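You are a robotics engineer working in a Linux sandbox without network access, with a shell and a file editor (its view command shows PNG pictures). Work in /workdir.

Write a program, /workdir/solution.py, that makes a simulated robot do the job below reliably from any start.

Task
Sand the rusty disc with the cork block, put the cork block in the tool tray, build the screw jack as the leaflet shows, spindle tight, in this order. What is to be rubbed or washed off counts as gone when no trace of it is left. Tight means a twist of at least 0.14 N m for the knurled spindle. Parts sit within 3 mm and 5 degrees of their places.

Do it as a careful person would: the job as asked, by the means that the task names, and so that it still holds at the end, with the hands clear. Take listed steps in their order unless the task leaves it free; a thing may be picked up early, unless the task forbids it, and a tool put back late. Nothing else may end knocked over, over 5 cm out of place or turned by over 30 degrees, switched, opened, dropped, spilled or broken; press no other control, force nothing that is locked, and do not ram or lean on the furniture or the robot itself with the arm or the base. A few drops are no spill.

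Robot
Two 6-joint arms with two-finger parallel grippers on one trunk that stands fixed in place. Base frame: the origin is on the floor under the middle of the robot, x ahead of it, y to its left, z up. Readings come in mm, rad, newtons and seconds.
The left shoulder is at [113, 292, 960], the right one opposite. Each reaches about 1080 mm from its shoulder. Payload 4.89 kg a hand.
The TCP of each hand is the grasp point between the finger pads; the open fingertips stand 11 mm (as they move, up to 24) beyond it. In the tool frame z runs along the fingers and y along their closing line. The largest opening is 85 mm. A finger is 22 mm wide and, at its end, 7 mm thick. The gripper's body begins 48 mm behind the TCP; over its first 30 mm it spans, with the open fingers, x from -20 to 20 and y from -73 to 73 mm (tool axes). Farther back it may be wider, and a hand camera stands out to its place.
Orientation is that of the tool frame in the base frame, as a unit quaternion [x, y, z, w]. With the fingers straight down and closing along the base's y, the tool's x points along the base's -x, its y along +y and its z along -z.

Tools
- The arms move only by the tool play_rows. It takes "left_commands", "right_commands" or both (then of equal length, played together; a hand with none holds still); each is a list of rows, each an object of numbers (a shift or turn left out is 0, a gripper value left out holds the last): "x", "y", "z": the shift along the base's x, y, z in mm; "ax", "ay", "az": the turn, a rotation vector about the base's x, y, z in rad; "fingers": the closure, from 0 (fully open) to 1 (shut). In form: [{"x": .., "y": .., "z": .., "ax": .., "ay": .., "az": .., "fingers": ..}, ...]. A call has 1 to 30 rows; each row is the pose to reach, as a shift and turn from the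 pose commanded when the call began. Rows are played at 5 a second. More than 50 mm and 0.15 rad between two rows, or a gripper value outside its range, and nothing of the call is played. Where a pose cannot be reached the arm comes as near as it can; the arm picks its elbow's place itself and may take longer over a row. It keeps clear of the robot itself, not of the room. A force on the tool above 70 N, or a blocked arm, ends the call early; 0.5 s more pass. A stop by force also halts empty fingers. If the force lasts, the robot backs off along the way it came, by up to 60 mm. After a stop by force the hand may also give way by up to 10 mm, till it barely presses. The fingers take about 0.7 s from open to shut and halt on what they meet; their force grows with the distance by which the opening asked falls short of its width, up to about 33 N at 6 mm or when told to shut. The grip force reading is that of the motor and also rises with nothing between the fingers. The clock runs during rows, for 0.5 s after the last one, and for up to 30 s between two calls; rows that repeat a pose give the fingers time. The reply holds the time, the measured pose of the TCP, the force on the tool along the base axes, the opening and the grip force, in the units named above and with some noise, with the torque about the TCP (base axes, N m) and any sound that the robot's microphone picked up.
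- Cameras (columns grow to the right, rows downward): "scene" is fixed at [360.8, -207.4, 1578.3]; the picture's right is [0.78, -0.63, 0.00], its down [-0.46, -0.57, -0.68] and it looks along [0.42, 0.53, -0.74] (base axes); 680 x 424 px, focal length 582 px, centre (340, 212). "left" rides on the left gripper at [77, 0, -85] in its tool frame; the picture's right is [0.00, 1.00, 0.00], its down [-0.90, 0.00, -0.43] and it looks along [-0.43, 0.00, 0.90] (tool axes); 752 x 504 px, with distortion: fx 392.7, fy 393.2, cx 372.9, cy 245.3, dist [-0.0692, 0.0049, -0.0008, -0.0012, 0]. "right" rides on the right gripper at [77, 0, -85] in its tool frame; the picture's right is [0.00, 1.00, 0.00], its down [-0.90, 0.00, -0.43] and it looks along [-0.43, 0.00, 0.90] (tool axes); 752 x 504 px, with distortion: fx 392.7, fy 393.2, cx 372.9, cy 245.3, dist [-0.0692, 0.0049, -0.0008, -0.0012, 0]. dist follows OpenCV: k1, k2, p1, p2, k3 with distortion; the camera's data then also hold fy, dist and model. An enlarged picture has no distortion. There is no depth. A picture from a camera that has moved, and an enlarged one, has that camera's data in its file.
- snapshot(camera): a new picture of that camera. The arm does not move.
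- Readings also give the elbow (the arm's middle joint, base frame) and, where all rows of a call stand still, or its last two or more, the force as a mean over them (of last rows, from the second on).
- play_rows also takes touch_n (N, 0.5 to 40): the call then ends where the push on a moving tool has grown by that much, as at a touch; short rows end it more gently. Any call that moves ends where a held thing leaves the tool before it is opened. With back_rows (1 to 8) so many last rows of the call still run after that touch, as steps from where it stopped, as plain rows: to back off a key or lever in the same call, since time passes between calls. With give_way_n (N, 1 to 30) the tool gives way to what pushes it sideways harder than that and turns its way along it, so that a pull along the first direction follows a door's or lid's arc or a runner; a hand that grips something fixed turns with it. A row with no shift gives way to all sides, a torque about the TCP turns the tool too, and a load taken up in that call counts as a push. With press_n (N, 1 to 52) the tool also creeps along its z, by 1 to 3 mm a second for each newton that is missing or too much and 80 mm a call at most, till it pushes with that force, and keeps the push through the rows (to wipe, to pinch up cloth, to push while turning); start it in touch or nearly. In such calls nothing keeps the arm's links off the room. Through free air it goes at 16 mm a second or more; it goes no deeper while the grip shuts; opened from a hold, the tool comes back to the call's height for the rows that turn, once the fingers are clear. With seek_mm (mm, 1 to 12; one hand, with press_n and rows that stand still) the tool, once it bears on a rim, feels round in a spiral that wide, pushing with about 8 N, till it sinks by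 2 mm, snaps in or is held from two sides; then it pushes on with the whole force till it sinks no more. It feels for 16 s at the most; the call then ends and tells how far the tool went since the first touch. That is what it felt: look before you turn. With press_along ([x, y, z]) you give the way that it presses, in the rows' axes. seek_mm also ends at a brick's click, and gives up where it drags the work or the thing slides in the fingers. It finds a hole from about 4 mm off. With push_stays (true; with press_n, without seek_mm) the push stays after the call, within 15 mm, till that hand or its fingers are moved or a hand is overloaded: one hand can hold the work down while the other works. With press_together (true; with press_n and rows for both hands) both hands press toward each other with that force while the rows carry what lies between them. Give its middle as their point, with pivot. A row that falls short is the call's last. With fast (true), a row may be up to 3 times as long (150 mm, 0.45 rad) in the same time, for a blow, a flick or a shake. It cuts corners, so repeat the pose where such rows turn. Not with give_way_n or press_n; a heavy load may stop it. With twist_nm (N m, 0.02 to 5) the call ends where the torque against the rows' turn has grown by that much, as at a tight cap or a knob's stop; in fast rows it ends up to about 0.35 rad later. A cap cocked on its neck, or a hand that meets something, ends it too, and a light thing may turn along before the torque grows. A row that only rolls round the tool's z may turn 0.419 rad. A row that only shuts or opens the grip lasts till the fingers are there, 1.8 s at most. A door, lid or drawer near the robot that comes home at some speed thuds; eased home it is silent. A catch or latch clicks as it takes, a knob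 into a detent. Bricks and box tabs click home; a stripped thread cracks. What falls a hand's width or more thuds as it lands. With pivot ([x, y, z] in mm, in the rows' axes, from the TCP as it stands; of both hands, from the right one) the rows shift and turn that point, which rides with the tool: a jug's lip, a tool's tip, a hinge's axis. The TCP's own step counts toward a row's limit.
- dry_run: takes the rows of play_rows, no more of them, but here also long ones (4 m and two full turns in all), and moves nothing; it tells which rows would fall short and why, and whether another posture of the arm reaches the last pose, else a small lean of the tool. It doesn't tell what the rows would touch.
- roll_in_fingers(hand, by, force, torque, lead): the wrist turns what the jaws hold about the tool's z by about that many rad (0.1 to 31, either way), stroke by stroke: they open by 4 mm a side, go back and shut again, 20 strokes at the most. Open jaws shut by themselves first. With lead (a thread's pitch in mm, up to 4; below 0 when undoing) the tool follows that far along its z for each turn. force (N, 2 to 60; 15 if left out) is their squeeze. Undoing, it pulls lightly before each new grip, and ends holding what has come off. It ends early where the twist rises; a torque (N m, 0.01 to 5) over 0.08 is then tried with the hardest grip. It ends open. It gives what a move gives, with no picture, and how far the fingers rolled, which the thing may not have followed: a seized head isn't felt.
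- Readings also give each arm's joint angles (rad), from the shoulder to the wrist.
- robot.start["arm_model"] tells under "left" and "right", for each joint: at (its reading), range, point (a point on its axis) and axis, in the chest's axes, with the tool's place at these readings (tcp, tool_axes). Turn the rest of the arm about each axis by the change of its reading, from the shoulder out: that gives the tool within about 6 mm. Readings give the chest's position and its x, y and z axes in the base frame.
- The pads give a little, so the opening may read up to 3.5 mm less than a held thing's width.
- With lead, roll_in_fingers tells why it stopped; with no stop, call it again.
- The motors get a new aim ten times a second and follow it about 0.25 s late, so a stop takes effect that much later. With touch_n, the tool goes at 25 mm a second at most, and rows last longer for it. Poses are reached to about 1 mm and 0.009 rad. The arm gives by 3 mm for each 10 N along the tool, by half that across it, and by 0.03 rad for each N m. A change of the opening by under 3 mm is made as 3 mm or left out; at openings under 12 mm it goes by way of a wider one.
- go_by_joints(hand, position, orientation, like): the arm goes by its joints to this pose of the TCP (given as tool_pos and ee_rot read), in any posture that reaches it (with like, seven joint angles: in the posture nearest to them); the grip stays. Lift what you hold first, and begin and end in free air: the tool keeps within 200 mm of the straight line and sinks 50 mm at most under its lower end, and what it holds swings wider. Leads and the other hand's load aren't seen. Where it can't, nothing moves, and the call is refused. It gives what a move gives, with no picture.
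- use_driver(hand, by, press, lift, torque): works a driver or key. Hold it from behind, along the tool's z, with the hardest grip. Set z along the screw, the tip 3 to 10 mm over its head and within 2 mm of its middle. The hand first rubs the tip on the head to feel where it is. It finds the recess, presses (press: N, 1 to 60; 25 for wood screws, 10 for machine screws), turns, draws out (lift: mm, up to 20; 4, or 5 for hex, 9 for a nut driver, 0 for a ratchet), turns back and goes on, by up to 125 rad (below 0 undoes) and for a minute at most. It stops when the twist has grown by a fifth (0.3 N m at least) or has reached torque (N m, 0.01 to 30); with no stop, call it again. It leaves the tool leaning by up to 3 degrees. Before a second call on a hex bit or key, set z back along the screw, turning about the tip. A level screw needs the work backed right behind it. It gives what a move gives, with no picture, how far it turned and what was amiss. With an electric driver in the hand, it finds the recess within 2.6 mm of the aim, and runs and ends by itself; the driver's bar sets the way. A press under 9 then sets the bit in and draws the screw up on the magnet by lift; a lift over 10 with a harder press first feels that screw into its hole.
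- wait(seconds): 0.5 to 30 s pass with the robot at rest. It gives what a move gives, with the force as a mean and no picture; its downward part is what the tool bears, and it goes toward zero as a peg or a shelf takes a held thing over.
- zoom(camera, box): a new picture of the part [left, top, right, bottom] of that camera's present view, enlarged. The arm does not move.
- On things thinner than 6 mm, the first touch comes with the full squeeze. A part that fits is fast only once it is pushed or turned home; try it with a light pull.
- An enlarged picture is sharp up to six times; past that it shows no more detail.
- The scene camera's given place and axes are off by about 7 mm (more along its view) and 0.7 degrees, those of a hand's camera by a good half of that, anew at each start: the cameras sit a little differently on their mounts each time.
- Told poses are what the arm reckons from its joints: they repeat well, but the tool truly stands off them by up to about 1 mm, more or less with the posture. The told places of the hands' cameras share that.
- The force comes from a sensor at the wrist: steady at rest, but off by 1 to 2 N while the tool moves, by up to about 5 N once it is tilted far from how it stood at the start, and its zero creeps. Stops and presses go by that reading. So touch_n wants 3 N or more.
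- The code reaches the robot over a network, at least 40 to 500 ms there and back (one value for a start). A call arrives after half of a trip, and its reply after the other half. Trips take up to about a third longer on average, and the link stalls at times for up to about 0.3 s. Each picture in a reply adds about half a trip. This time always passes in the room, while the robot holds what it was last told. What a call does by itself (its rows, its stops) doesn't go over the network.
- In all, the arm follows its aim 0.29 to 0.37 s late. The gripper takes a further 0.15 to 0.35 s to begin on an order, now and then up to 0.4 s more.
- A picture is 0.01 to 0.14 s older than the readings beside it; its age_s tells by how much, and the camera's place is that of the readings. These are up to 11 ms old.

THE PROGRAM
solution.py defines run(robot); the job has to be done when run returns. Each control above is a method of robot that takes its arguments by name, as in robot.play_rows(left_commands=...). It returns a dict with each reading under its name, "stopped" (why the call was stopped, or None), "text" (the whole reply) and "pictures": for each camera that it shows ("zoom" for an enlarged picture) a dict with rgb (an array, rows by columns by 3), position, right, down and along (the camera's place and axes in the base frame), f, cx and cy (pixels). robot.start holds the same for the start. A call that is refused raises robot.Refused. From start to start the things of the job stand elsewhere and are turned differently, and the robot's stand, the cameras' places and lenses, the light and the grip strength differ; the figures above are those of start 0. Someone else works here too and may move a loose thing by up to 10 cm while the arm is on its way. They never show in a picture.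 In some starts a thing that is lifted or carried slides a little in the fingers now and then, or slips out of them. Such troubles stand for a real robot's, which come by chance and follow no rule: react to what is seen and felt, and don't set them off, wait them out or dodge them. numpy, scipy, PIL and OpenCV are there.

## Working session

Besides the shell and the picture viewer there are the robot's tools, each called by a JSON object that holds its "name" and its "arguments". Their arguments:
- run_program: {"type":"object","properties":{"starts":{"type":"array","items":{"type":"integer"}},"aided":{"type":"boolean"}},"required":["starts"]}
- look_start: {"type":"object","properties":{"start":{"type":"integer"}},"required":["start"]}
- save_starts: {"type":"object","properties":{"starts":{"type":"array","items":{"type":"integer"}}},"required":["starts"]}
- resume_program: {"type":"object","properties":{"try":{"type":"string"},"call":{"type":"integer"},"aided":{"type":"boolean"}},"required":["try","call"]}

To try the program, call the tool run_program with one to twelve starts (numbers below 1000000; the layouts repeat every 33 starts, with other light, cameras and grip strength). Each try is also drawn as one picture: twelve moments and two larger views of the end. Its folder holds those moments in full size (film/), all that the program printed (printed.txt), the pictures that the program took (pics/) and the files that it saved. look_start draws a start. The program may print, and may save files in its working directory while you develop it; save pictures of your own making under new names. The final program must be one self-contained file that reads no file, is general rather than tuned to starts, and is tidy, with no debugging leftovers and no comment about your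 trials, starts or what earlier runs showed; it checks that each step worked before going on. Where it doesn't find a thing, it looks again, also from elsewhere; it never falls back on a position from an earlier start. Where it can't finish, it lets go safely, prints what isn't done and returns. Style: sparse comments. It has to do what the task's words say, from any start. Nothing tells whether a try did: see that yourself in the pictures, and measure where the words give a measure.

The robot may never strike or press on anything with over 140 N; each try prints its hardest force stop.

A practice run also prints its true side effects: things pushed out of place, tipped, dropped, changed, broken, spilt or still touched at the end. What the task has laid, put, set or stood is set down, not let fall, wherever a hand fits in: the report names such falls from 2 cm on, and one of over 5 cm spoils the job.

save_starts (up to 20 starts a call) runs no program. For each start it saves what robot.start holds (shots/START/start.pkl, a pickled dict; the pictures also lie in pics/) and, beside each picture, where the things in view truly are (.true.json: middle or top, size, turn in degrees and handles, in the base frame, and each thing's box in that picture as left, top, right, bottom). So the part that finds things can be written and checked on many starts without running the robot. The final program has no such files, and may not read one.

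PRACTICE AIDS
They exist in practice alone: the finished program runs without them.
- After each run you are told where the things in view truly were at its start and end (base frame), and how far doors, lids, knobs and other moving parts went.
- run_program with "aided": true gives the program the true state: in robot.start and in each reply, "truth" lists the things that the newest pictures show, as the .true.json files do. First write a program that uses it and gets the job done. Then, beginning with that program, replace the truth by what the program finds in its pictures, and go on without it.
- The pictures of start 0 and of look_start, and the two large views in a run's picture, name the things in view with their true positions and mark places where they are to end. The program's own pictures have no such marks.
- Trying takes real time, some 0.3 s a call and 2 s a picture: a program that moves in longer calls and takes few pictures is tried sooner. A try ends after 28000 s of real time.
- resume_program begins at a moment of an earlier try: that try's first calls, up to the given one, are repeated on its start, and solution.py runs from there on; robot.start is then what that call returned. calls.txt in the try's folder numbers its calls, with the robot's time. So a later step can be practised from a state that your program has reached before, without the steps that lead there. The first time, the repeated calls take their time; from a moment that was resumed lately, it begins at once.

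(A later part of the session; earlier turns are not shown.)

```bash
cd /workdir; wc -l dev/src/*.py; cat dev/src/a_kin.py dev/src/b_shapes.py
```

```text
   96 dev/src/a_kin.py
  193 dev/src/b_shapes.py
  114 dev/src/c_arm.py
  156 dev/src/d_view.py
  162 dev/src/e_fit.py
  144 dev/src/f_plan.py
  251 dev/src/g_scene.py
  371 dev/src/h_job.py
 1487 total
from functools import cached_property, lru_cache
from itertools import combinations, islice, product

import cv2
import numpy as np
from scipy.optimize import least_squares
from scipy.spatial.transform import Rotation

UP = np.array([0.0, 0.0, 1.0])
DOWN = np.diag([-1.0, 1.0, -1.0])


def unit(v):
    return v / np.linalg.norm(v, axis=-1, keepdims=True)


def turn(vector):
    return Rotation.from_rotvec(np.array(vector, float)).as_matrix()


def turn_z(angle):
    return turn(UP * angle)


def turn_between(a, b):
    return Rotation.from_matrix(b @ a.T).as_rotvec()


def heading(v):
    return np.arctan2(v[1], v[0])


def level(angle):
    return np.array([np.cos(angle), np.sin(angle), 0.0])


def wrap(angle):
    return (angle + np.pi) % (2 * np.pi) - np.pi


class Kinematics:
    """Closed-form kinematics of one arm, for the posture in which it starts."""

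    def __init__(self, model, chest):
        points = np.array(model["point"])[[0, 1, 3, 4, 5, 6]] + chest
        across = np.array(model["axis"][1])
        self.base = points[0]
        self.offset = (points[4] - points[0]) @ across
        self.side = np.sign(self.offset)
        flat = points - np.outer(points @ across, across)
        _, self.upper, self.fore, _, _ = np.linalg.norm(np.diff(flat, axis=0), axis=1)
        wrist_axis = np.array(model["axis"][5])
        self.wrist = abs((points[5] - points[4]) @ wrist_axis)
        self.tool = np.linalg.norm(np.cross(model["tcp"] + chest - points[4], wrist_axis))
        self.limits = np.array(model["range"])[[0, 1, 3, 4, 5, 6]]

    def joints(self, position, axes, spare=0.0):
        """Joint angles for a tool pose, or None where it is out of reach."""
        along = axes[:, 2]
        centre = position - self.tool * along - self.base
        radius = np.hypot(*centre[:2])
        if radius < 250:
            return None
        swing = heading(centre) - np.arcsin(self.offset / radius)
        ahead, across = level(swing), level(swing + np.pi / 2)
        link = unit(np.cross(along, across))
        out, up = (centre - self.wrist * link) @ ahead, (centre - self.wrist * link)[2]
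        bend = (out ** 2 + up ** 2 - self.upper ** 2 - self.fore ** 2) / (2 * self.upper * self.fore)
        if abs(bend) > 1:
            return None
        elbow = np.arccos(bend)
        shoulder = np.arctan2(out, up) - np.arctan2(self.fore * np.sin(elbow), self.upper + self.fore * bend)
        pitch = shoulder + elbow + wrap(np.pi / 2 - np.arctan2(link @ ahead, link[2]))
        roll = np.arctan2(link @ axes[:, 1], -link @ axes[:, 0])
        q = np.array([self.side * swing, shoulder, elbow, pitch,
                      np.arccos(self.side * across @ along), self.side * roll])
        inside = (q >= self.limits[:, 0] + spare) & (q <= self.limits[:, 1] - spare)
        return q if inside.all() else None

    def chain(self, q):
        """Elbow, forearm end, the two wrist centres, and the tool's position and axes."""
        swing = self.side * q[0]
        ahead, across = level(swing), level(swing + np.pi / 2)
        upper, fore, link = (np.sin(a) * ahead + np.cos(a) * UP
                             for a in (q[1], q[1] + q[2], q[1] + q[2] - q[3] + np.pi / 2))
        elbow = self.base + self.upper * upper
        forearm_end = elbow + self.fore * fore
        first = forearm_end + self.offset * across
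        second = first + self.wrist * link
        along = self.side * np.cos(q[4]) * across + np.sin(q[4]) * np.cross(across, link)
        x = turn(along * self.side * q[5]) @ -link
        return (elbow, forearm_end, first, second, second + self.tool * along,
                np.column_stack([x, np.cross(along, x), along]))

    def pose(self, q):
        return self.chain(q)[4:]


def circle(radius, z, x=0.0, y=0.0):
    angles = np.linspace(0, 2 * np.pi, int(np.clip(2.4 * radius, 10, 56)), endpoint=False)
    cos, sin = np.cos(angles), np.sin(angles)
    return np.column_stack([x + radius * cos, y + radius * sin, z + 0 * cos, -sin, cos, 0 * cos])


def segment(a, b, pitch=4.0):
    a, b = np.array(a, float), np.array(b, float)
    count = max(2, int(np.linalg.norm(b - a) / pitch))
    points = np.linspace(a, b, 2 * count + 1)[1::2]
    return np.hstack([points, np.tile(unit(b - a), (count, 1))])


def rectangle(half_x, half_y, z, corner=2.0):
    x, y = half_x - corner, half_y - corner
    return np.vstack([[*segment([-x, s * half_y, z], [x, s * half_y, z]),
                       *segment([s * half_x, -y, z], [s * half_x, y, z])] for s in (-1, 1)])


def corners(half_x, half_y):
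    return [(a * half_x, b * half_y) for a in (-1, 1) for b in (-1, 1)]


def spots(radii, z):
    return np.vstack([circle(radius, z)[:, :3] for radius in radii])


def lattice(half_x, half_y, pitch):
    x, y = np.meshgrid(np.arange(-half_x, half_x + 0.1, pitch), np.arange(-half_y, half_y + 0.1, pitch))
    return np.column_stack([x.ravel(), y.ravel(), 0 * x.ravel()])


def patch(half_x, half_y, z):
    return np.array([[x, y, z] for x in np.linspace(-half_x, half_x, 7) for y in np.linspace(-half_y, half_y, 5)])


class Shape:
    """A thing's solids, the edges that show in pictures and sample points of its colour, in its own frame.

    Boxes are (x, y, z0, z1, half_x, half_y) and drums (x, y, z0, z1, radius); flanks are the drums
    (z0, z1, radius) about the z axis whose outlines show. Faces are (colour, points) that count where
    they are seen; twin is a turn that leaves the outline much the same.
    """

    def __init__(self, boxes=(), drums=(), edges=(), flanks=(), colour=None, skin=None, faces=(), twin=None):
        solids = [(*box, 0.0) for box in boxes] + [(*drum[:4], 0.0, 0.0, drum[4]) for drum in drums]
        x, y, z0, z1, half_x, half_y, self.radii = np.array(solids, float).T
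        self.centres = np.column_stack([x, y, (z0 + z1) / 2])
        self.halves = np.column_stack([half_x, half_y, (z1 - z0) / 2])
        self.extent = np.max(np.linalg.norm(abs(self.centres) + self.halves, axis=1) + self.radii)
        self.edges = np.vstack([np.zeros((0, 6)), *edges])
        self.flanks, self.colour, self.skin, self.faces, self.twin = flanks, colour, skin, faces, twin

    def distance(self, points):
        d = abs(points[:, None] - self.centres) - self.halves
        flat = np.hypot(np.maximum(d[..., 0], 0), np.maximum(d[..., 1], 0))
        flat += np.minimum(np.maximum(d[..., 0], d[..., 1]), 0) - self.radii
        outside = np.hypot(np.maximum(flat, 0), np.maximum(d[..., 2], 0))
        return (outside + np.minimum(np.maximum(flat, d[..., 2]), 0)).min(axis=1)

    def halo(self, axes):
        """Offsets to level points just beside the shape when it is turned to these axes."""
        points = lattice(self.extent + 8, self.extent + 8, self.extent / 12) + UP * (self.skin @ axes[2]).mean()
        gaps = np.min([self.distance((points + UP * z) @ axes) for z in (-20, -10, 0, 10)], axis=0)
        points = points[(gaps > 4) & (gaps < 10)]
        return points[::len(points) // 30 + 1]

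    def outline(self, eye):
        lines = [self.edges]
        for z0, z1, radius in self.flanks:
            spread = np.arccos(min(radius / max(np.hypot(*eye[:2]), 1e-6), 1.0))
            if spread > 0.5:
                for foot in (radius * level(heading(eye) + s * spread) for s in (-1, 1)):
                    lines.append(segment(foot + z0 * UP, foot + z1 * UP, 2.0))
        return np.vstack(lines)


# The fixtures and the tray have their origin at table level; the spindle's z runs from thread to pin.
SHAPES = {
    "body": Shape(
        boxes=[(0, 0, 0, 5, 55, 55)],
        drums=[(0, 0, 5, 14, 40), (0, 0, 14, 18, 34), (0, 0, 18, 32, 28), (0, 0, 32, 47, 25), (0, 0, 47, 61, 22),
               (0, 0, 61, 76, 23), *[(x, y, 5, 10, 5.5) for x, y in corners(45, 45)]],
        edges=[circle(23, 76), circle(10.2, 75.6), circle(40, 14.2), circle(40, 6), rectangle(54.8, 54.8, 5.4),
               *[circle(5.3, 10, x, y) for x, y in corners(45, 45)]],
        colour="red", skin=np.vstack([spots([14, 20], 76), spots([37], 16)])),
    "holder": Shape(
        boxes=[(0, 0, 0, 5, 45, 45)],
        drums=[(0, 0, 5, 20, 22), *[(x, y, 5, 24, 4.3) for x, y in corners(20.3, 20.3)],
               *[(x, y, 5, 10, 5.5) for x, y in corners(35, 35)]],
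        edges=[rectangle(45, 45, 5.4), circle(24.7, 26.8), *[circle(5.3, 10, x, y) for x, y in corners(35, 35)]],
        colour="wood", skin=spots([8, 20], 27)),
    "rack": Shape(
        boxes=[(0, 0, 0, 28, 80, 30), (0, 0, 0, 3, 15, 51)],
        drums=[(-40, 0, 28, 39, 5), (0, 42, 3, 6, 4.5), (0, -42, 3, 6, 4.5)],
        edges=[rectangle(80, 30, 27.6), rectangle(80, 30, 0.5), circle(11.6, 28, 55), circle(5.1, 38.7, -40)],
        colour="wood", skin=patch(74, 25, 28), twin=turn_z(np.pi)),
    "tray": Shape(
        boxes=[(0, 0, 0, 4, 62.5, 47.5), *[(s * 61, 0, 0, 14, 1.5, 47.5) for s in (-1, 1)],
               *[(0, s * 46, 0, 14, 62.5, 1.5) for s in (-1, 1)]],
        edges=[rectangle(62.4, 47.4, 13.6, 12), rectangle(59.8, 44.8, 13.6, 12)],
        colour="yellow", skin=patch(54, 39, 5)),
    "block": Shape(
        boxes=[(0, 0, -16, 16, 40, 24)],
        edges=[rectangle(39.6, 23.4, 14.6, 3), rectangle(39.8, 23.9, -15.5, 3),
               *[segment([x, y, -12], [x, y, 12]) for x, y in corners(39.3, 23.3)]],
        colour="brown", skin=np.vstack([patch(35, 19, 11)[::2], patch(35, 19, -11)[1::2]]),
        faces=[("wood", patch(35, 19, 16)), ("brick", patch(35, 19, -16))], twin=turn([np.pi, 0, 0])),
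    "disc": Shape(
        drums=[(0, 0, -3.5, 3.5, 25)], edges=[circle(24.7, 3.3), circle(24.7, -3.1)],
        colour="metal", skin=spots([6, 13, 21], 0)),
    "ring": Shape(
        drums=[(0, 0, -5.5, 5.5, 16)], flanks=[(-4.5, 4.5, 16)],
        edges=[circle(15.8, 4.8), circle(15.8, -4.8), circle(6.7, 5), circle(6.7, -5)],
        colour="yellow", skin=spots([10.5, 13], 0)),
    "saddle": Shape(
        drums=[(0, 0, 3.5, 14, 29), (0, 0, -14, 3.5, 14)], flanks=[(4, 13, 29), (-14, 3, 14)],
        edges=[circle(29, 13.6), circle(25.9, 13.6), circle(29, 4), circle(14, -14)],
        colour="red", skin=spots([8, 17, 26], 14)),
    "spindle": Shape(
        drums=[(0, 0, -8, 8, 20), (0, 0, -31, -8, 10), (0, 0, 8, 36, 6)],
        flanks=[(-8, 8, 19.8), (-30, -9, 9.8), (9, 34, 6)],
        edges=[circle(19.8, -8), circle(19.8, 8), circle(9.5, -30.8), circle(4.8, 36)],
        colour="steel", skin=np.vstack([spots([15], -4)[::4], spots([15], 4)[2::4], spots([6], -16)[::3],
                                        spots([6], -26)[::3], np.outer(range(12, 34, 3), UP)])),
}

# Room to leave free around the job, in a frame at the foot of the jack with x toward the leaflet:
# the table, the wall, the furniture beyond the table's right end and the bench to the left.
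ROOM = Shape(boxes=[(0, 0, -200, 0, 2000, 2000), (780, 0, 0, 2000, 500, 2000),
                    (200, -865, 0, 230, 390, 500), (200, -895, 0, 200, 440, 500), (300, -950, 0, 700, 280, 480),
                    (-700, 820, 0, 90, 490, 500), (-390, 450, 0, 190, 130, 200)])

# The leaflet leans back from its lower edge; its x runs up the sheet.
LEAFLET = Shape(boxes=[(153, 0, -200, 5, 158, 220)])
LEAFLET_AXES = turn([0, 0.53 - np.pi / 2, 0])


class Thing:
    def __init__(self, name, position, axes, shape=None):
        self.name, self.position, self.axes = name, np.array(position, float), axes
        self.shape = shape or SHAPES[name]

    def at(self, position=None, axes=None):
        return Thing(self.name, self.position if position is None else position,
                     self.axes if axes is None else axes, self.shape)

    def place(self, points):
        return self.position + np.asarray(points, float) @ self.axes.T

    def local(self, points):
        return (points - self.position) @ self.axes

    def distance(self, points):
        return self.shape.distance(self.local(points))

    @property
    def axis(self):
        return self.axes[:, 2]


def fingertip(gap):
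    """How far the fingertips stand beyond the TCP."""
    return np.sqrt(57 ** 2 - (gap / 2 - 6.3) ** 2) - 33


@lru_cache
def hand_spheres(gap):
    """The hand as spheres (x, y, z, radius) in the tool frame."""
    tip, half = fingertip(gap), gap / 2
    finger = [(x, half + y, tip - 0.5, 0.5) for x in (-10, 0, 10) for y in (0.5, 6.5)]
    finger += [(x, half + 3.5, tip - z, 3.5) for x in (-7.5, 0, 7.5) for z in np.arange(4, 38, 6)]
    finger += [(x, half + 9, tip - z, 4) for x in (-4, 4) for z in np.arange(10, 42, 6)]
    for x in (-1, 1):
        finger += [(8 * x, half + y, tip - z, 9) for y, z in ((8, 47), (17, 50), (26, 53))]
        finger += list(np.linspace((12 * x, half + 6, tip - 48, 9), (12 * x, 13, -80, 9), 5))
        finger += list(np.linspace((7 * x, half + 26, tip - 53, 10), (7 * x, 61, -82, 10), 5))
    finger += [(0, 10, -70, 22), (0, 22, -85, 23), (-40, 8, -98, 20), (-40, 8, -110, 20)]
    rest = [(31 * np.cos(a), 31 * np.sin(a), -106, 11) for a in np.arange(0, 6.2, 0.52)]
    rest += [(81, 0, -101, 25), (55, 0, -114, 12), (0, 0, -135, 44), (0, 0, -170, 48), (0, 0, -205, 50)]
    return np.vstack([finger, np.array(finger) * [1, -1, 1, 1], rest])


def clearance(spheres, things):
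    least = np.inf
    for thing in things:
        near = spheres[np.linalg.norm(spheres[:, :3] - thing.position, axis=1)
                       < thing.shape.extent + spheres[:, 3] + 30]
        if len(near):
            least = min(least, (thing.distance(near[:, :3]) - near[:, 3]).min())
    return min(least, 30.0)
```

```bash
cd /workdir; cat dev/src/c_arm.py dev/src/f_plan.py
```

```text
CAMERA = np.array([77.0, 0.0, -85.0])
CAMERA_TILT = 0.445
CAMERA_AXES = turn([0, -CAMERA_TILT, 0]) @ turn_z(np.pi / 2)
OPEN = 85.0
JOINTS = [0, 1, 3, 4, 5, 6]


class Trouble(Exception):
    """A step did not work and may be tried again."""


class Misheld(Trouble):
    """The thing in the hand has to be set down and taken anew."""


def tool_axes(yaw, lean=0.0, toward=0.0):
    """Fingers down with the camera looking along yaw, then tipped so that they point toward a heading."""
    return turn(-lean * level(toward + np.pi / 2)) @ turn_z(yaw) @ DOWN


class Arm:
    def __init__(self, robot, hand):
        self.robot, self.hand = robot, hand
        self.kinematics = Kinematics(robot.start["arm_model"][hand], np.array(robot.start["chest position"]))
        self.note(robot.start)

    def note(self, reply):
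        self.position = np.array(reply[self.hand + "_tool_pos"])
        self.axes = Rotation.from_quat(reply[self.hand + "_ee_rot"]).as_matrix()
        self.q = np.array(reply[self.hand + "_joint angles"])[JOINTS]
        self.gap = reply[self.hand + "_finger_gap"]
        self.force = np.array(reply[self.hand + "_contact_force"])
        return reply

    def play(self, poses, gap=None, **options):
        rows = []
        for position, axes in poses:
            values = [*(position - self.position), *turn_between(self.axes, axes)]
            rows.append(dict(zip(("x", "y", "z", "ax", "ay", "az"), map(float, values))))
            if gap is not None:
                rows[-1]["fingers"] = float(np.clip(1 - gap / OPEN, 0, 1))
        return self.note(self.robot.play_rows(**{self.hand + "_commands": rows}, **options))["stopped"]

    def line(self, position, axes=None, step=10.0, rest=0, touch_n=20):
        """A short, slow move that ends at a touch; gives why it was stopped, if it was."""
        axes = self.axes if axes is None else axes
        shift, rotation = position - self.position, turn_between(self.axes, axes)
        count = min(int(max(np.linalg.norm(shift) / step, np.linalg.norm(rotation) / 0.1)) + 1, 30 - rest)
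        parts = np.r_[np.arange(1, count + 1) / count, np.ones(rest)]
        return self.play([(self.position + t * shift, turn(t * rotation) @ self.axes) for t in parts], touch_n=touch_n)

    def settle(self, position, axes):
        for _ in range(3):
            if np.linalg.norm(position - self.position) < 0.2 and np.linalg.norm(turn_between(self.axes, axes)) < 0.003:
                break
            self.line(position, axes, rest=1)

    def grip(self, gap):
        self.play([(self.position, self.axes)] * 4, gap)

    def viewpoint(self, target, distance, spin, slant, row, things, load=None):
        """Joint angles from which the camera looks at a target, about as far turned and slanted as asked."""
        outward, options = heading(target - self.kinematics.base), []
        for yaw, lean, off_row in product(np.radians(range(-165, 166, 30)), np.radians(range(-15, 46, 15)), (0, 0.1)):
            axes = tool_axes(outward + yaw, lean, outward)
            sight = axes @ CAMERA_AXES @ [0, np.sin(row - off_row), np.cos(row - off_row)]
            q = self.kinematics.joints(target - distance * sight - axes @ CAMERA, axes, 0.1)
            if q is not None:
                cost = abs(np.arccos(-sight[2]) - slant) + off_row + 0.05 * abs(q - self.q).max()
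                options.append((cost + (0 if spin is None else abs(yaw - spin)), q))
        for _, q in sorted(options, key=lambda option: option[0]):
            if clearance(self.spheres(q, self.gap, load), things) > 20:
                return q
        return None

    def follow(self, path, gap=None):
        """Goes along a finely sampled path of joint angles."""
        fine = [self.kinematics.pose(q) for q in path]
        poses, last = [], (self.position, self.axes)
        for pose, ahead in zip(fine, fine[1:]):
            if np.linalg.norm(ahead[0] - last[0]) > 42 or np.linalg.norm(turn_between(last[1], ahead[1])) > 0.135:
                poses.append(pose)
                last = pose
        poses += [fine[-1]] * 2
        for part in np.array_split(np.arange(len(poses)), (len(poses) - 1) // 22 + 1):
            stopped = self.play([poses[i] for i in part], gap)
            if stopped:
                return stopped

    def spheres(self, q, gap, load=None):
        """The arm as spheres in the base frame; load is a held thing, placed in the tool frame."""
        elbow, forearm_end, first, second, position, axes = self.kinematics.chain(q)
        hand = hand_spheres(round(gap))
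        if load is not None:
            hand = np.vstack([hand, np.pad(load.place(load.shape.edges[:, :3]), ((0, 0), (0, 1)))])
        links = [(*p, 70) for p in (*np.linspace(elbow, forearm_end, 7), first, second)]
        return np.vstack([np.column_stack([position + hand[:, :3] @ axes.T, hand[:, 3]]), links])

    def route(self, goal, things, gap, load=None):
        """The lowest arc of joint angles to the goal that keeps clear of things, or None."""
        ends = [clearance(self.spheres(q, gap, load), things) for q in (self.q, goal)]
        for slope, rise in product((0.125, 0.02), (0.0, 0.04, 0.08, 0.13, 0.2, 0.3)):
            lift = np.array([0, -rise, 0, -rise, 0, 0])
            marks = np.array([self.q, self.q + lift, goal + lift, goal])
            lengths = abs(np.diff(marks, axis=0)) @ [900, 900, 600, 340, 240, 100] + 1e-6
            along = np.r_[0, np.cumsum(lengths)]
            stations = np.linspace(0, along[-1], int(along[-1] / 3) + 2)
            path = np.column_stack([np.interp(stations, along, joint) for joint in marks.T])
            wanted = np.minimum(np.minimum(ends[0] + slope * stations, ends[1] + slope * stations[::-1]) - 1, 14)
            if all(clearance(self.spheres(q, gap, load), things) >= need for q, need in zip(path[::4], wanted[::4])):
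                return path
        return None


class Hold:
    """A way to hold a thing: the tool's axes in the thing's frame, and how far the fingertips pass a site on it."""

    def __init__(self, name, cost, site, axes, width, bite=0.0):
        tcp = site + axes[:, 2] * (bite - fingertip(width))
        self.cost, self.width, self.load = cost, width, Thing(name, -tcp @ axes, axes.T)


def leaning(lean, roll=0.0):
    return turn([0, lean, 0]) @ DOWN @ turn_z(roll)


def top_holds(name, width, lowest, leans=(0, 0.2, 0.38, 0.55, 0.75), offsets=(0,), frame=np.eye(3)):
    """Holds from above, in a frame on the thing, whose lowest fingertip corner is at a given height."""
    for lean, side, offset in product(leans, (1, -1), offsets):
        axes = leaning(side * lean)
        corner = [offset + side * np.interp(lean, (0, 0.2, 0.55, 1.1), (11, 6, 3, -3)), 0, lowest]
        if lean or side > 0:
            yield Hold(name, 4 * lean + abs(offset) / 15, frame @ (corner + 11 * side * axes[:, 0]), frame @ axes, width)


def spindle_holds():
    for lean, roll in product((0.78, 0.6, 0.95, 1.13, 0.43), (0, np.pi)):
        yield Hold("spindle", 2 * abs(lean - 0.8) + roll / 3, 0 * UP, leaning(-lean, roll), 40, 11)
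    yield from top_holds("spindle", 40, -5)


def spindle_shifts():
    """Holds that only serve to move the lying spindle out of a tight spot."""
    for roll in (0, np.pi):
        yield Hold("spindle", 0, 0 * UP, leaning(-np.pi / 2, roll), 40, 11)
        yield Hold("spindle", 1, 21 * UP, leaning(-np.pi / 2, roll), 12, 8)
        yield Hold("spindle", 0.5, 0 * UP, leaning(-np.pi / 2, roll + np.pi / 2), 16, -11.5)
        yield Hold("spindle", 1, 2.5 * UP, leaning(-np.pi / 2, roll + np.pi / 2), 67, 8)


STEEP = (0.55, 0.75, 0.95, 1.15)
HOLDS = {
    "block": [*top_holds("block", 48, -5, offsets=(0, 12, -12, 24, -24))],
    "disc": [*top_holds("disc", 50, -1.5)],
    "ring": [*top_holds("ring", 32, -3)],
    "saddle": [*top_holds("saddle", 58, -3)],
    "spindle": [*spindle_holds()],
}
SHIFTS = {
    "block": [*top_holds("block", 48, -5, (0, 0.3, *STEEP)), *top_holds("block", 48, -5, STEEP, frame=DOWN),
              *[hold for s in (1, -1) for hold in top_holds("block", 32, -5, STEEP, frame=turn([s * np.pi / 2, 0, 0]))]],
    "disc": [*HOLDS["disc"], *top_holds("disc", 50, -1.5, STEEP, frame=DOWN)],
    "ring": HOLDS["ring"],
    "saddle": [*HOLDS["saddle"], *top_holds("saddle", 58, -12, STEEP, frame=DOWN)],
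    "spindle": [*spindle_shifts(), *top_holds("spindle", 40, -5)],
}

# How a thing may be left on the table: its height, axes and cost, and the holds that are to take it next.
LAYS = {
    "block": [(16, np.eye(3), 0, HOLDS["block"][:1]), (40, lying(0), 6, [*top_holds("block", 48, -5, [0.75])])],
    "disc": [(3.5, np.eye(3), 0, HOLDS["disc"][:1]), (25, lying(0), 6, HOLDS["disc"][-2:])],
    "ring": [(5.5, np.eye(3), 0, HOLDS["ring"][:1])],
    "saddle": [(14, np.eye(3), 0, HOLDS["saddle"][:1]), (25.8, lying(0, 0.37), 6, HOLDS["saddle"][-2:])],
    "spindle": [(20, lying(0), 0, HOLDS["spindle"][:1]), (31, np.eye(3), 8, SHIFTS["spindle"][8:9])],
}
STANDOFF = 70.0


def alike(thing):
    """The poses in which a thing looks the same."""
    turns = spins(2 if thing.name == "block" else 24)
    return [thing.at(axes=thing.axes @ spin) for spin in turns + (spins(24, axes=DOWN) if thing.name == "ring" else [])]


def hand_for(load, thing):
    axes = thing.axes @ load.axes.T
    return thing.position - axes @ load.position, axes


class Planner:
    """Weighs holds and goals by reach and room among things; snags are hand poses at which a grasp failed."""

    def __init__(self, arm, things, snags=()):
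        self.arm, self.things, self.snags = arm, things, snags

    def room(self, position, axes, gap, load=None, more=()):
        q = self.arm.kinematics.joints(position, axes, 0.06)
        return -np.inf if q is None else clearance(self.arm.spheres(q, gap, load), [*self.things, *more])

    def effort(self, position, axes, start):
        q = self.arm.kinematics.joints(position, axes, 0.06) if axes[2, 2] < -0.3 else None
        if q is None:
            return np.inf, None
        return 0.12 * abs(q - start).max() + 3 * max(0.6 - q[2], 0) + 2 * max(abs(q[4] - np.pi / 2) - 0.7, 0), q

    def ways_to_take(self, thing, hold):
        for pose in alike(thing):
            position, axes = hand_for(hold.load, pose)
            cost, q = self.effort(position, axes, self.arm.q)
            if q is None or self.room(position, axes, hold.width) < 0.8:
                continue
            cost += 3 * sum(np.linalg.norm(position - p) < 15 and abs(axes[:, 1] @ a[:, 1]) > 0.85 for p, a in self.snags)
            for slack in (16, 10, 6):
                gap = min(hold.width + slack, OPEN)
                way = [position - back * axes[:, 2] for back in (0, 12, 30, 50, STANDOFF)]
                if all(self.room(p, axes, gap, more=[thing]) > 0.8 for p in way):
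                    ease = min(self.room(position + up * UP, axes, gap) for up in (5, 25, 50))
                    if ease > 0.8:
                        cost += max(6 - ease, 0) / 4 + max(15 - self.room(way[-1], axes, gap), 0) / 8
                        yield cost + 3 * abs(axes[2, 1]) + (16 - slack) / 8, q, pose, gap
                        break

    def way_to_put(self, load, width, goals, start):
        """The cheapest goal that a held thing can be brought to, with its cost."""
        options = [(goal.cost + self.effort(*hand_for(load, goal.pose), start)[0], goal) for goal in goals]
        best = (np.inf, None)
        for cost, goal in sorted(options, key=lambda option: option[0]):
            if cost >= best[0]:
                break
            position, axes = hand_for(load, goal.pose)
            above, carried = position + (goal.entry + 28) * UP, None if goal.entry else load
            places = [above, *(position + 4 * UP + goal.pose.axes @ shift for shift in goal.sway)]
            if all(self.room(p, axes, gap, carried) > 2 for p in places for gap in (width, width + 12)):
                cost += max(12 - self.room(above, axes, width, carried), 0) / 6
                best = min(best, (cost, goal), key=lambda option: option[0])
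        return best

    def choose(self, thing, holds, errands):
        """The best (hold, pose, opening) that serves one goal of each errand, or None."""
        best = (np.inf, None)
        for hold in sorted(holds, key=lambda hold: hold.cost):
            if hold.cost > best[0]:
                break
            ways = list(self.ways_to_take(thing, hold))
            if ways:
                cost, q, pose, gap = min(ways, key=lambda way: way[0])
                cost += hold.cost + sum(self.way_to_put(hold.load, hold.width, goals, q)[0] for goals in errands)
                best = min(best, (cost, (hold, pose, gap)), key=lambda option: option[0])
        return best[1]


class Goal:
    """A pose to bring a thing to; entry is how deep it goes in or over, and sway where it has to move about."""

    def __init__(self, pose, entry=0.0, cost=0.0, sway=((0, 0, 0),)):
        self.pose, self.entry, self.cost, self.sway = pose, entry, cost, sway
```

```bash
cd /workdir; cat dev/src/d_view.py dev/src/e_fit.py
```

```text
# Colour classes as ranges of log(red / green) and log(green / blue).
COLOURS = {"red": ((0.5, 9), (-0.3, 0.4)), "yellow": ((0.0, 0.45), (0.56, 9)), "wood": ((0.12, 0.5), (0.13, 0.56)),
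           "brick": ((0.38, 0.7), (0.03, 0.28)), "brown": ((0.12, 0.7), (0.1, 0.56)),
           "steel": ((-0.16, 0.2), (-0.16, 0.2)), "metal": ((-0.16, 0.5), (-0.16, 0.56))}


def sample(image, pixels):
    flat = np.resize(pixels.astype(np.float32), (pixels.size // 2048 + 1, 1024, 2))
    values = cv2.remap(image, flat, None, cv2.INTER_LINEAR).reshape(-1, *image.shape[2:])
    return values[:pixels.size // 2].reshape(*pixels.shape[:-1], *image.shape[2:])


def coloured(tones, colour):
    chroma, (low, high) = -np.diff(tones), np.transpose(COLOURS[colour])
    mask = ((low < chroma) & (chroma < high)).all(axis=-1)
    if colour == "yellow":  # brass that glares is overexposed and pale
        mask |= (tones[..., 1] > np.log(250)) & (chroma[..., 1] > 0.1)
    return mask.astype(np.float32)


def vivid(tones):
    return tones + 3 * (tones - tones.mean(axis=-1, keepdims=True))


class View:
    """A picture with its camera. With a gap it is a hand camera's, and the fingers are masked."""

    def __init__(self, picture, gap=None, mount=np.zeros(6)):
        self.gap, self.rgb = gap, np.asarray(picture["rgb"], np.uint8)
        self.tone = np.log(cv2.GaussianBlur(self.rgb.astype(np.float32), (0, 0), 0.8) + 15)
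        self.focal = np.array([picture["f"], picture.get("fy", picture["f"])])
        self.centre = np.array([picture["cx"], picture["cy"]])
        self.lens = np.array(picture.get("dist", np.zeros(5)), float)
        frame = np.transpose([picture[key] for key in ("right", "down", "along")])
        self.told = np.array(picture["position"]), Rotation.from_matrix(frame).as_matrix()
        self.set_mount(mount)

    def mounted(self, mount):
        eye, frame = self.told
        return eye + frame @ mount[:3], frame @ turn(mount[3:] / 500)

    def set_mount(self, mount):
        self.eye, self.frame = self.mounted(mount)
        self.free = np.pad(np.ones(np.subtract(self.rgb.shape[:2], 8), np.float32), 4)
        if self.gap is not None:
            spheres = hand_spheres(round(self.gap))
            spheres = spheres[spheres[:, 2] > -56]
            points = ((spheres[:, :3] - CAMERA) @ CAMERA_AXES - mount[:3]) @ turn(mount[3:] / 500)
            for pixel, radius in zip(self.pixels(points), (spheres[:, 3] + 1.5) * self.focal[0] / points[:, 2]):
                cv2.circle(self.free, pixel.astype(int).tolist(), int(radius), 0, -1)

    def hide(self, thing):
        hull = cv2.convexHull(self.project(thing.place(thing.shape.edges[:, :3])).astype(np.int32))
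        cv2.fillConvexPoly(self.free, hull, 0)
        cv2.polylines(self.free, [hull], True, 0, 30)

    def pixels(self, points):
        flat = np.clip(points[..., :2] / np.maximum(points[..., 2:], 1), -1.6, 1.6)
        square = (flat ** 2).sum(axis=-1, keepdims=True)
        k1, k2, p1, p2, k3 = self.lens
        scale = 1 + square * (k1 + square * (k2 + square * k3)) + 2 * flat @ [[p2], [p1]]
        return (flat * scale + square * [p2, p1]) * self.focal + self.centre

    def project(self, points):
        return self.pixels((points - self.eye) @ self.frame)

    def bearings(self, pixels):
        flat = cv2.undistortPoints(((pixels - self.centre) / self.focal)[:, None], np.eye(3), self.lens)[:, 0]
        return unit(np.column_stack([flat, np.ones(len(flat))]))

    def sees(self, points, things=()):
        seen = sample(self.free, self.project(points)) > 0.9
        steps = np.r_[np.arange(1.2, 10, 1.1), np.arange(11, 40, 2.5), np.arange(41, 130, 5)]
        for thing in things:
            rays = unit(self.eye - points)
            near = seen & (np.linalg.norm(np.cross(thing.position - points, rays), axis=1) < thing.shape.extent)
            probes = points[near, None] + rays[near, None] * steps[:, None]
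            seen[near] = thing.distance(probes.reshape(-1, 3)).reshape(-1, len(steps)).min(axis=1) > -0.45
        return seen

    def support(self, points, tangents, rough=False):
        """How well the picture's edges run along these short lines, from -1 to 1."""
        pixels = self.project(points)
        x, y = np.moveaxis(self.project(points + 0.3 * tangents) - pixels, -1, 0)
        grain = sample(self.rough_grain if rough else self.grain, pixels)
        return (grain[..., 0] * (x * x - y * y) + grain[..., 1] * 2 * x * y) / (x * x + y * y + 1e-9)

    def edge_offsets(self, pixels, normals, reach):
        """The signed distances to the likeliest edge along each normal, and their weights."""
        offsets = np.arange(-round(reach) - 1, round(reach) + 1.1, 0.5)
        profile = vivid(np.exp(0.6 * sample(self.tone, pixels[:, None] + offsets[:, None] * normals[:, None])))
        slope = np.linalg.norm(profile[:, 2:] - profile[:, :-2], axis=2)
        before, middle, after = slope[:, :-2], slope[:, 1:-1], slope[:, 2:]
        merit = ((middle >= before) & (middle > after)) * middle / (middle + 1.0) / (1 + (offsets[2:-2] / reach) ** 2 * 2)
        best = np.arange(len(pixels)), merit.argmax(axis=1)
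        fine = 0.25 * (before - after)[best] / np.minimum((before + after - 2 * middle)[best], -1e-6)
        weights = (merit[best] > 0) * middle[best] ** 2 / (middle[best] ** 2 + 0.5 ** 2)
        return offsets[2:-2][best[1]] + np.clip(fine, -0.25, 0.25), weights

    @cached_property
    def grain(self):
        """The direction of the edges as a doubled angle, scaled by how clear they are."""
        dx, dy = (cv2.Sobel(vivid(self.tone), cv2.CV_32F, *order, scale=1 / 8) for order in ((1, 0), (0, 1)))
        xx, yy, xy = (cv2.GaussianBlur(p.mean(axis=2), (0, 0), 1.0) for p in (dx * dx, dy * dy, dx * dy))
        return np.dstack([yy - xx, -2 * xy]) * (self.free / (xx + yy + 0.02 ** 2))[..., None]

    @cached_property
    def rough_grain(self):
        return cv2.GaussianBlur(self.grain, (0, 0), 1.6)

    def warmth(self, blur):
        return cv2.GaussianBlur(self.tone[..., 0] - self.tone[..., 2], (0, 0), blur)

    def salience(self, colour, size):
        """Where a colour shows; grey metal shows as a patch under this size that is warmer than the table."""
        mask = coloured(self.tone, colour)
        if colour not in ("steel", "metal"):
            return mask
        excess = cv2.morphologyEx(self.warmth(1.0), cv2.MORPH_TOPHAT, np.ones((size, size), np.uint8))
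        return mask * np.clip((excess - 0.03) / 0.15, 0, 1)

    @cached_property
    def features(self):
        grey = cv2.cvtColor(self.rgb, cv2.COLOR_RGB2GRAY)
        mask = cv2.erode(self.free, np.ones((15, 15))).astype(np.uint8)
        points, descriptors = cv2.SIFT_create(1500, contrastThreshold=0.015).detectAndCompute(grey, mask)
        return self.bearings(np.array([p.pt for p in points]) - 0.25), descriptors


def calibrate(views):
    """The hand camera's true seat on its mount, from features that several views share."""
    matches = []
    for (i, one), (j, other) in combinations(enumerate(views), 2):
        for best, second in cv2.BFMatcher().knnMatch(one.features[1], other.features[1], k=2):
            if best.distance < 0.75 * second.distance:
                matches.append((i, j, *one.features[0][best.queryIdx], *other.features[0][best.trainIdx]))
    matches = np.array(matches)

    def misses(mount, rows):
        eyes, frames = map(np.array, zip(*[view.mounted(mount) for view in views]))
        i, j = rows[:, :2].astype(int).T
        a, b = np.einsum("nij,nj->ni", frames[i], rows[:, 2:5]), np.einsum("nij,nj->ni", frames[j], rows[:, 5:])
        between, normal = eyes[j] - eyes[i], np.cross(a, b)
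        sine = np.linalg.norm(normal, axis=1) + 1e-9
        depths = np.array([(np.cross(between, ray) * normal).sum(axis=1) for ray in (a, b)]) / sine ** 2
        error = (between * normal).sum(axis=1) / sine / (np.hypot(*depths) + 1e-9) * views[0].focal[0]
        return error, (depths.min(axis=0) > 100) & (depths.max(axis=0) < 1500) & (sine > 0.08)

    mount = np.zeros(6)
    for limit in (25, 8, 3, 1.5):
        error, sound = misses(mount, matches)
        good = matches[sound & (abs(error) < limit)]
        mount = least_squares(lambda m: np.r_[misses(m, good)[0], m / 10], mount, loss="cauchy", f_scale=limit / 4).x
    return mount


def visible_outline(view, thing, others):
    lines = thing.shape.outline(thing.local(view.eye))
    points, tangents = thing.place(lines[:, :3]), lines[:, 3:] @ thing.axes.T
    seen = view.sees(points, [thing, *others])
    return points[seen], tangents[seen]


def fit(thing, views, others=(), spread=(5, 5, 2, 0.1, 0.1, 0.3), frame=np.eye(3), reach=4.0):
    """Moves a thing's outline onto the edges in the views.

    Spread tells how far off it may be, as shifts and turns along the axes of frame.
    """
    first, change, stiffness = thing, np.zeros(6), np.diag(np.array(spread, float) ** -2)
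    for share in (1, 1, 1, 0.7, 0.5, 0.35, 0.25, 0.2, 0.15):
        normal_matrix, pull = stiffness.copy(), -stiffness @ change
        for view in views:
            points, tangents = visible_outline(view, thing, others)
            if len(points) < 6:
                continue
            pixels = view.project(points)
            normals = unit(view.project(points + 0.1 * tangents) - pixels + 1e-9) @ [[0, 1], [-1, 0]]
            window = max(2.0, share * reach * view.focal[0] / np.linalg.norm(thing.position - view.eye))
            offsets, weights = view.edge_offsets(pixels, normals, window)
            weights *= 0.4 / (1 + (offsets / (0.35 * window)) ** 2)
            shifts = ((view.project(points[:, None] + 0.1 * frame.T) - pixels[:, None]) * normals[:, None]).sum(2) * 10
            slopes = np.hstack([shifts, np.cross((points - thing.position) @ frame, shifts)])
            normal_matrix += slopes.T @ (slopes * weights[:, None])
            pull += slopes.T @ (weights * offsets)
        change += np.linalg.solve(normal_matrix, pull)
        thing = first.at(first.position + frame @ change[:3], turn(frame @ change[3:]) @ first.axes)
    return thing


def likeness(thing, views, others=(), share=0.25):
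    """How well the views bear a thing out, from about 0 to 1; that share of its edges has to show."""
    edges, colours = [], []
    for view in views:
        edges += list(view.support(*visible_outline(view, thing, others)))
        for colour, points in [(thing.shape.colour, thing.shape.skin), *thing.shape.faces]:
            cover = others if points is thing.shape.skin else [thing, *others]
            points = thing.place(points)
            colours += list(coloured(sample(view.tone, view.project(points[view.sees(points, cover)])), colour))
    return np.sum(edges) / max(len(edges), share * len(thing.shape.edges)) * (np.mean(colours) if colours else 1.0)


def seen_mean(views, images, points, least):
    """For each row of points, the mean of the views' images where these show them."""
    total = weight = 0
    for view, image in zip(views, images):
        pixels = view.project(points)
        free = sample(view.free, pixels)
        total, weight = total + (sample(image, pixels) * free).mean(axis=1), weight + free.mean(axis=1)
    return total / np.maximum(weight, least)


def scan(name, views, stances, others=(), tries=5, **options):
    """The likeness and fitted pose of the best match; stances are pairs of (positions, list of axes)."""
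    shape, groups = SHAPES[name], []
    stances = [(positions, turns) for positions, turns in stances if len(positions)]
    height = stances[0][0][:, 2].mean() if stances else 0.0
    maps = [view.salience(shape.colour, int(52 * view.focal[0] / max(view.eye[2] - height, 100))) for view in views]

    def contrast(positions, inside, outside):
        return (seen_mean(views, maps, positions[:, None] + inside, (len(views) + 1) / 2)
                - 0.8 * seen_mean(views, maps, positions[:, None] + outside, 0.05))

    core, rim = spots([10, max(shape.extent / 4, 12)], 0)[::5], spots([shape.extent + 4], 0)[::4]
    for positions, turns in stances:
        positions = positions[np.argsort(-contrast(positions, core, rim))[:800]]
        for axes in turns:
            scores = contrast(positions, shape.skin[::len(shape.skin) // 30 + 1] @ axes.T, shape.halo(axes))
            for _ in range(3):
                near = np.linalg.norm(positions - positions[scores.argmax()], axis=1) < 0.6 * shape.extent
                best = np.argsort(-np.where(near, scores, -9))[:30]
                groups.append((scores[best], positions[best], axes))
                scores[near] = -9
    poses = []
    for scores, positions, axes in sorted(groups, key=lambda group: -group[0][0])[:70]:
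        total = count = 0
        for view in views:
            lines = shape.outline((view.eye - positions[0]) @ axes)
            points = positions[:, None] + lines[:, :3] @ axes.T
            total += view.support(points, lines[:, 3:] @ axes.T, rough=True).sum(axis=1)
            count += sample(view.free, view.project(points)).sum(axis=1)
        poses += zip(scores + 1.5 * total / np.maximum(count, 20), positions, [axes] * len(scores))
    results, tried = [(0.0, None)], []
    for _, position, axes in sorted(poses, key=lambda pose: -pose[0]):
        if all(np.linalg.norm(position - p) > 8 or np.linalg.norm(turn_between(axes, a)) > 0.3 for p, a in tried):
            tried.append((position, axes))
            thing = fit(Thing(name, position, axes), views, others, **options)
            results.append((likeness(thing, views, others), thing))
            if len(tried) == tries:
                break
    score, thing = max(results, key=lambda result: result[0])
    if thing and shape.twin is not None:
        twin = fit(thing.at(axes=thing.axes @ shape.twin), views, others, **options)
        score, thing = max((score, thing), (likeness(twin, views, others), twin), key=lambda result: result[0])
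    return score, thing


def fit_in_hand(expected, view, axes):
    """The likeness and pose of a held thing, which can only slide and swivel between the pads."""
    shifts, results = lattice(10, 10, 1.25) @ axes[:, [0, 2, 1]].T, []
    for angle in np.arange(-0.32, 0.33, 0.08):
        thing = expected.at(axes=turn(axes[:, 1] * angle) @ expected.axes)
        points, tangents = visible_outline(view, thing, [])
        merit = view.support(points + shifts[:, None], tangents, rough=True).sum(axis=1) / max(len(points), 1)
        for shift in {0, *np.argsort(-merit)[:9:3]}:
            found = thing.at(thing.position + shifts[shift] * (shift > 0))
            for reach in (2.5, 1.5):
                found = fit(found, [view], (), (4, 0.3, 4, 0.01, 0.15, 0.01), axes, reach)
            change = np.linalg.norm(found.position - expected.position) / 70
            change += np.linalg.norm(turn_between(expected.axes, found.axes)) / 3
            results.append((likeness(found, [view], share=0.15) - change, found))
    return max(results, key=lambda result: result[0])


def shows_groove(disc, view):
    """Whether the disc's face at its z has the fine round groove, which only its top has."""
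    rim, middles = unit(circle(24, 0)[:, :3]), lattice(1.5, 1.5, 0.3)[:, None] + 3.5 * UP
    inner, groove, outer = (sample(view.tone[..., 1], view.project(disc.place(middles + radius * rim)))
                            for radius in (18.5, 19.5, 20.5))
    sectors = ((inner + outer) / 2 - groove).reshape(len(middles), 8, -1).mean(axis=2)
    return np.median(sectors, axis=1).max() > 0.006


def find_leaflet(views, body):
    """The leaflet's pose behind the jack, where the lower part of its outline parts light from dark."""
    inside, outside = (np.array([(inset, y, 0) for y in range(-200, 201, 16)]
                                + [(x, s * (214 - inset), 0) for s in (-1, 1) for x in range(10, 120, 12)])
                       for inset in (4, -4))
    places, light, options = body.place(lattice(48, 120, 4) + [75, 0, 0]), [view.tone[..., 0] for view in views], []
    for angle in np.arange(-0.16, 0.17, 0.02):
        axes = body.axes @ turn_z(angle) @ LEAFLET_AXES
        scores = (seen_mean(views, light, places[:, None] + inside @ axes.T, 0.05)
                  - seen_mean(views, light, places[:, None] + outside @ axes.T, 0.05))
        options.append((scores.max(), Thing("leaflet", places[scores.argmax()], axes, LEAFLET)))
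    return max(options, key=lambda option: option[0])


def lying(angle, rise=0.0):
    """Axes whose z points along a heading, raised above the level by an angle."""
    return turn_z(angle) @ turn([0, np.pi / 2 - rise, 0])


def spins(count, sweep=2 * np.pi, axes=np.eye(3)):
    return [turn_z(angle) @ axes for angle in np.linspace(0, sweep, count, endpoint=False)]


# The ways a thing can rest, the usual one first: the height of its origin and its possible axes.
RESTS = {
    "holder": [(0, spins(12, np.pi / 2))],
    "rack": [(0, spins(72))],
    "tray": [(0, spins(30, np.pi))],
    "block": [(16, spins(24, np.pi)), (24, spins(18, np.pi, turn([np.pi / 2, 0, 0]))), (40, spins(12, np.pi, lying(0)))],
    "disc": [(3.5, spins(1)), (25, spins(18, np.pi, lying(0)))],
    "ring": [(5.5, spins(1)), (16, spins(12, np.pi, lying(0)))],
    "saddle": [(14, spins(1)), (14, [DOWN]), (19.7, spins(18, axes=lying(0, 0.71))), (29, spins(18, axes=lying(0)))],
    "spindle": [(20, [axes for rise in (0, 0.43, -0.45) for axes in spins(30, axes=lying(0, rise))]), (31, spins(1))],
}
```

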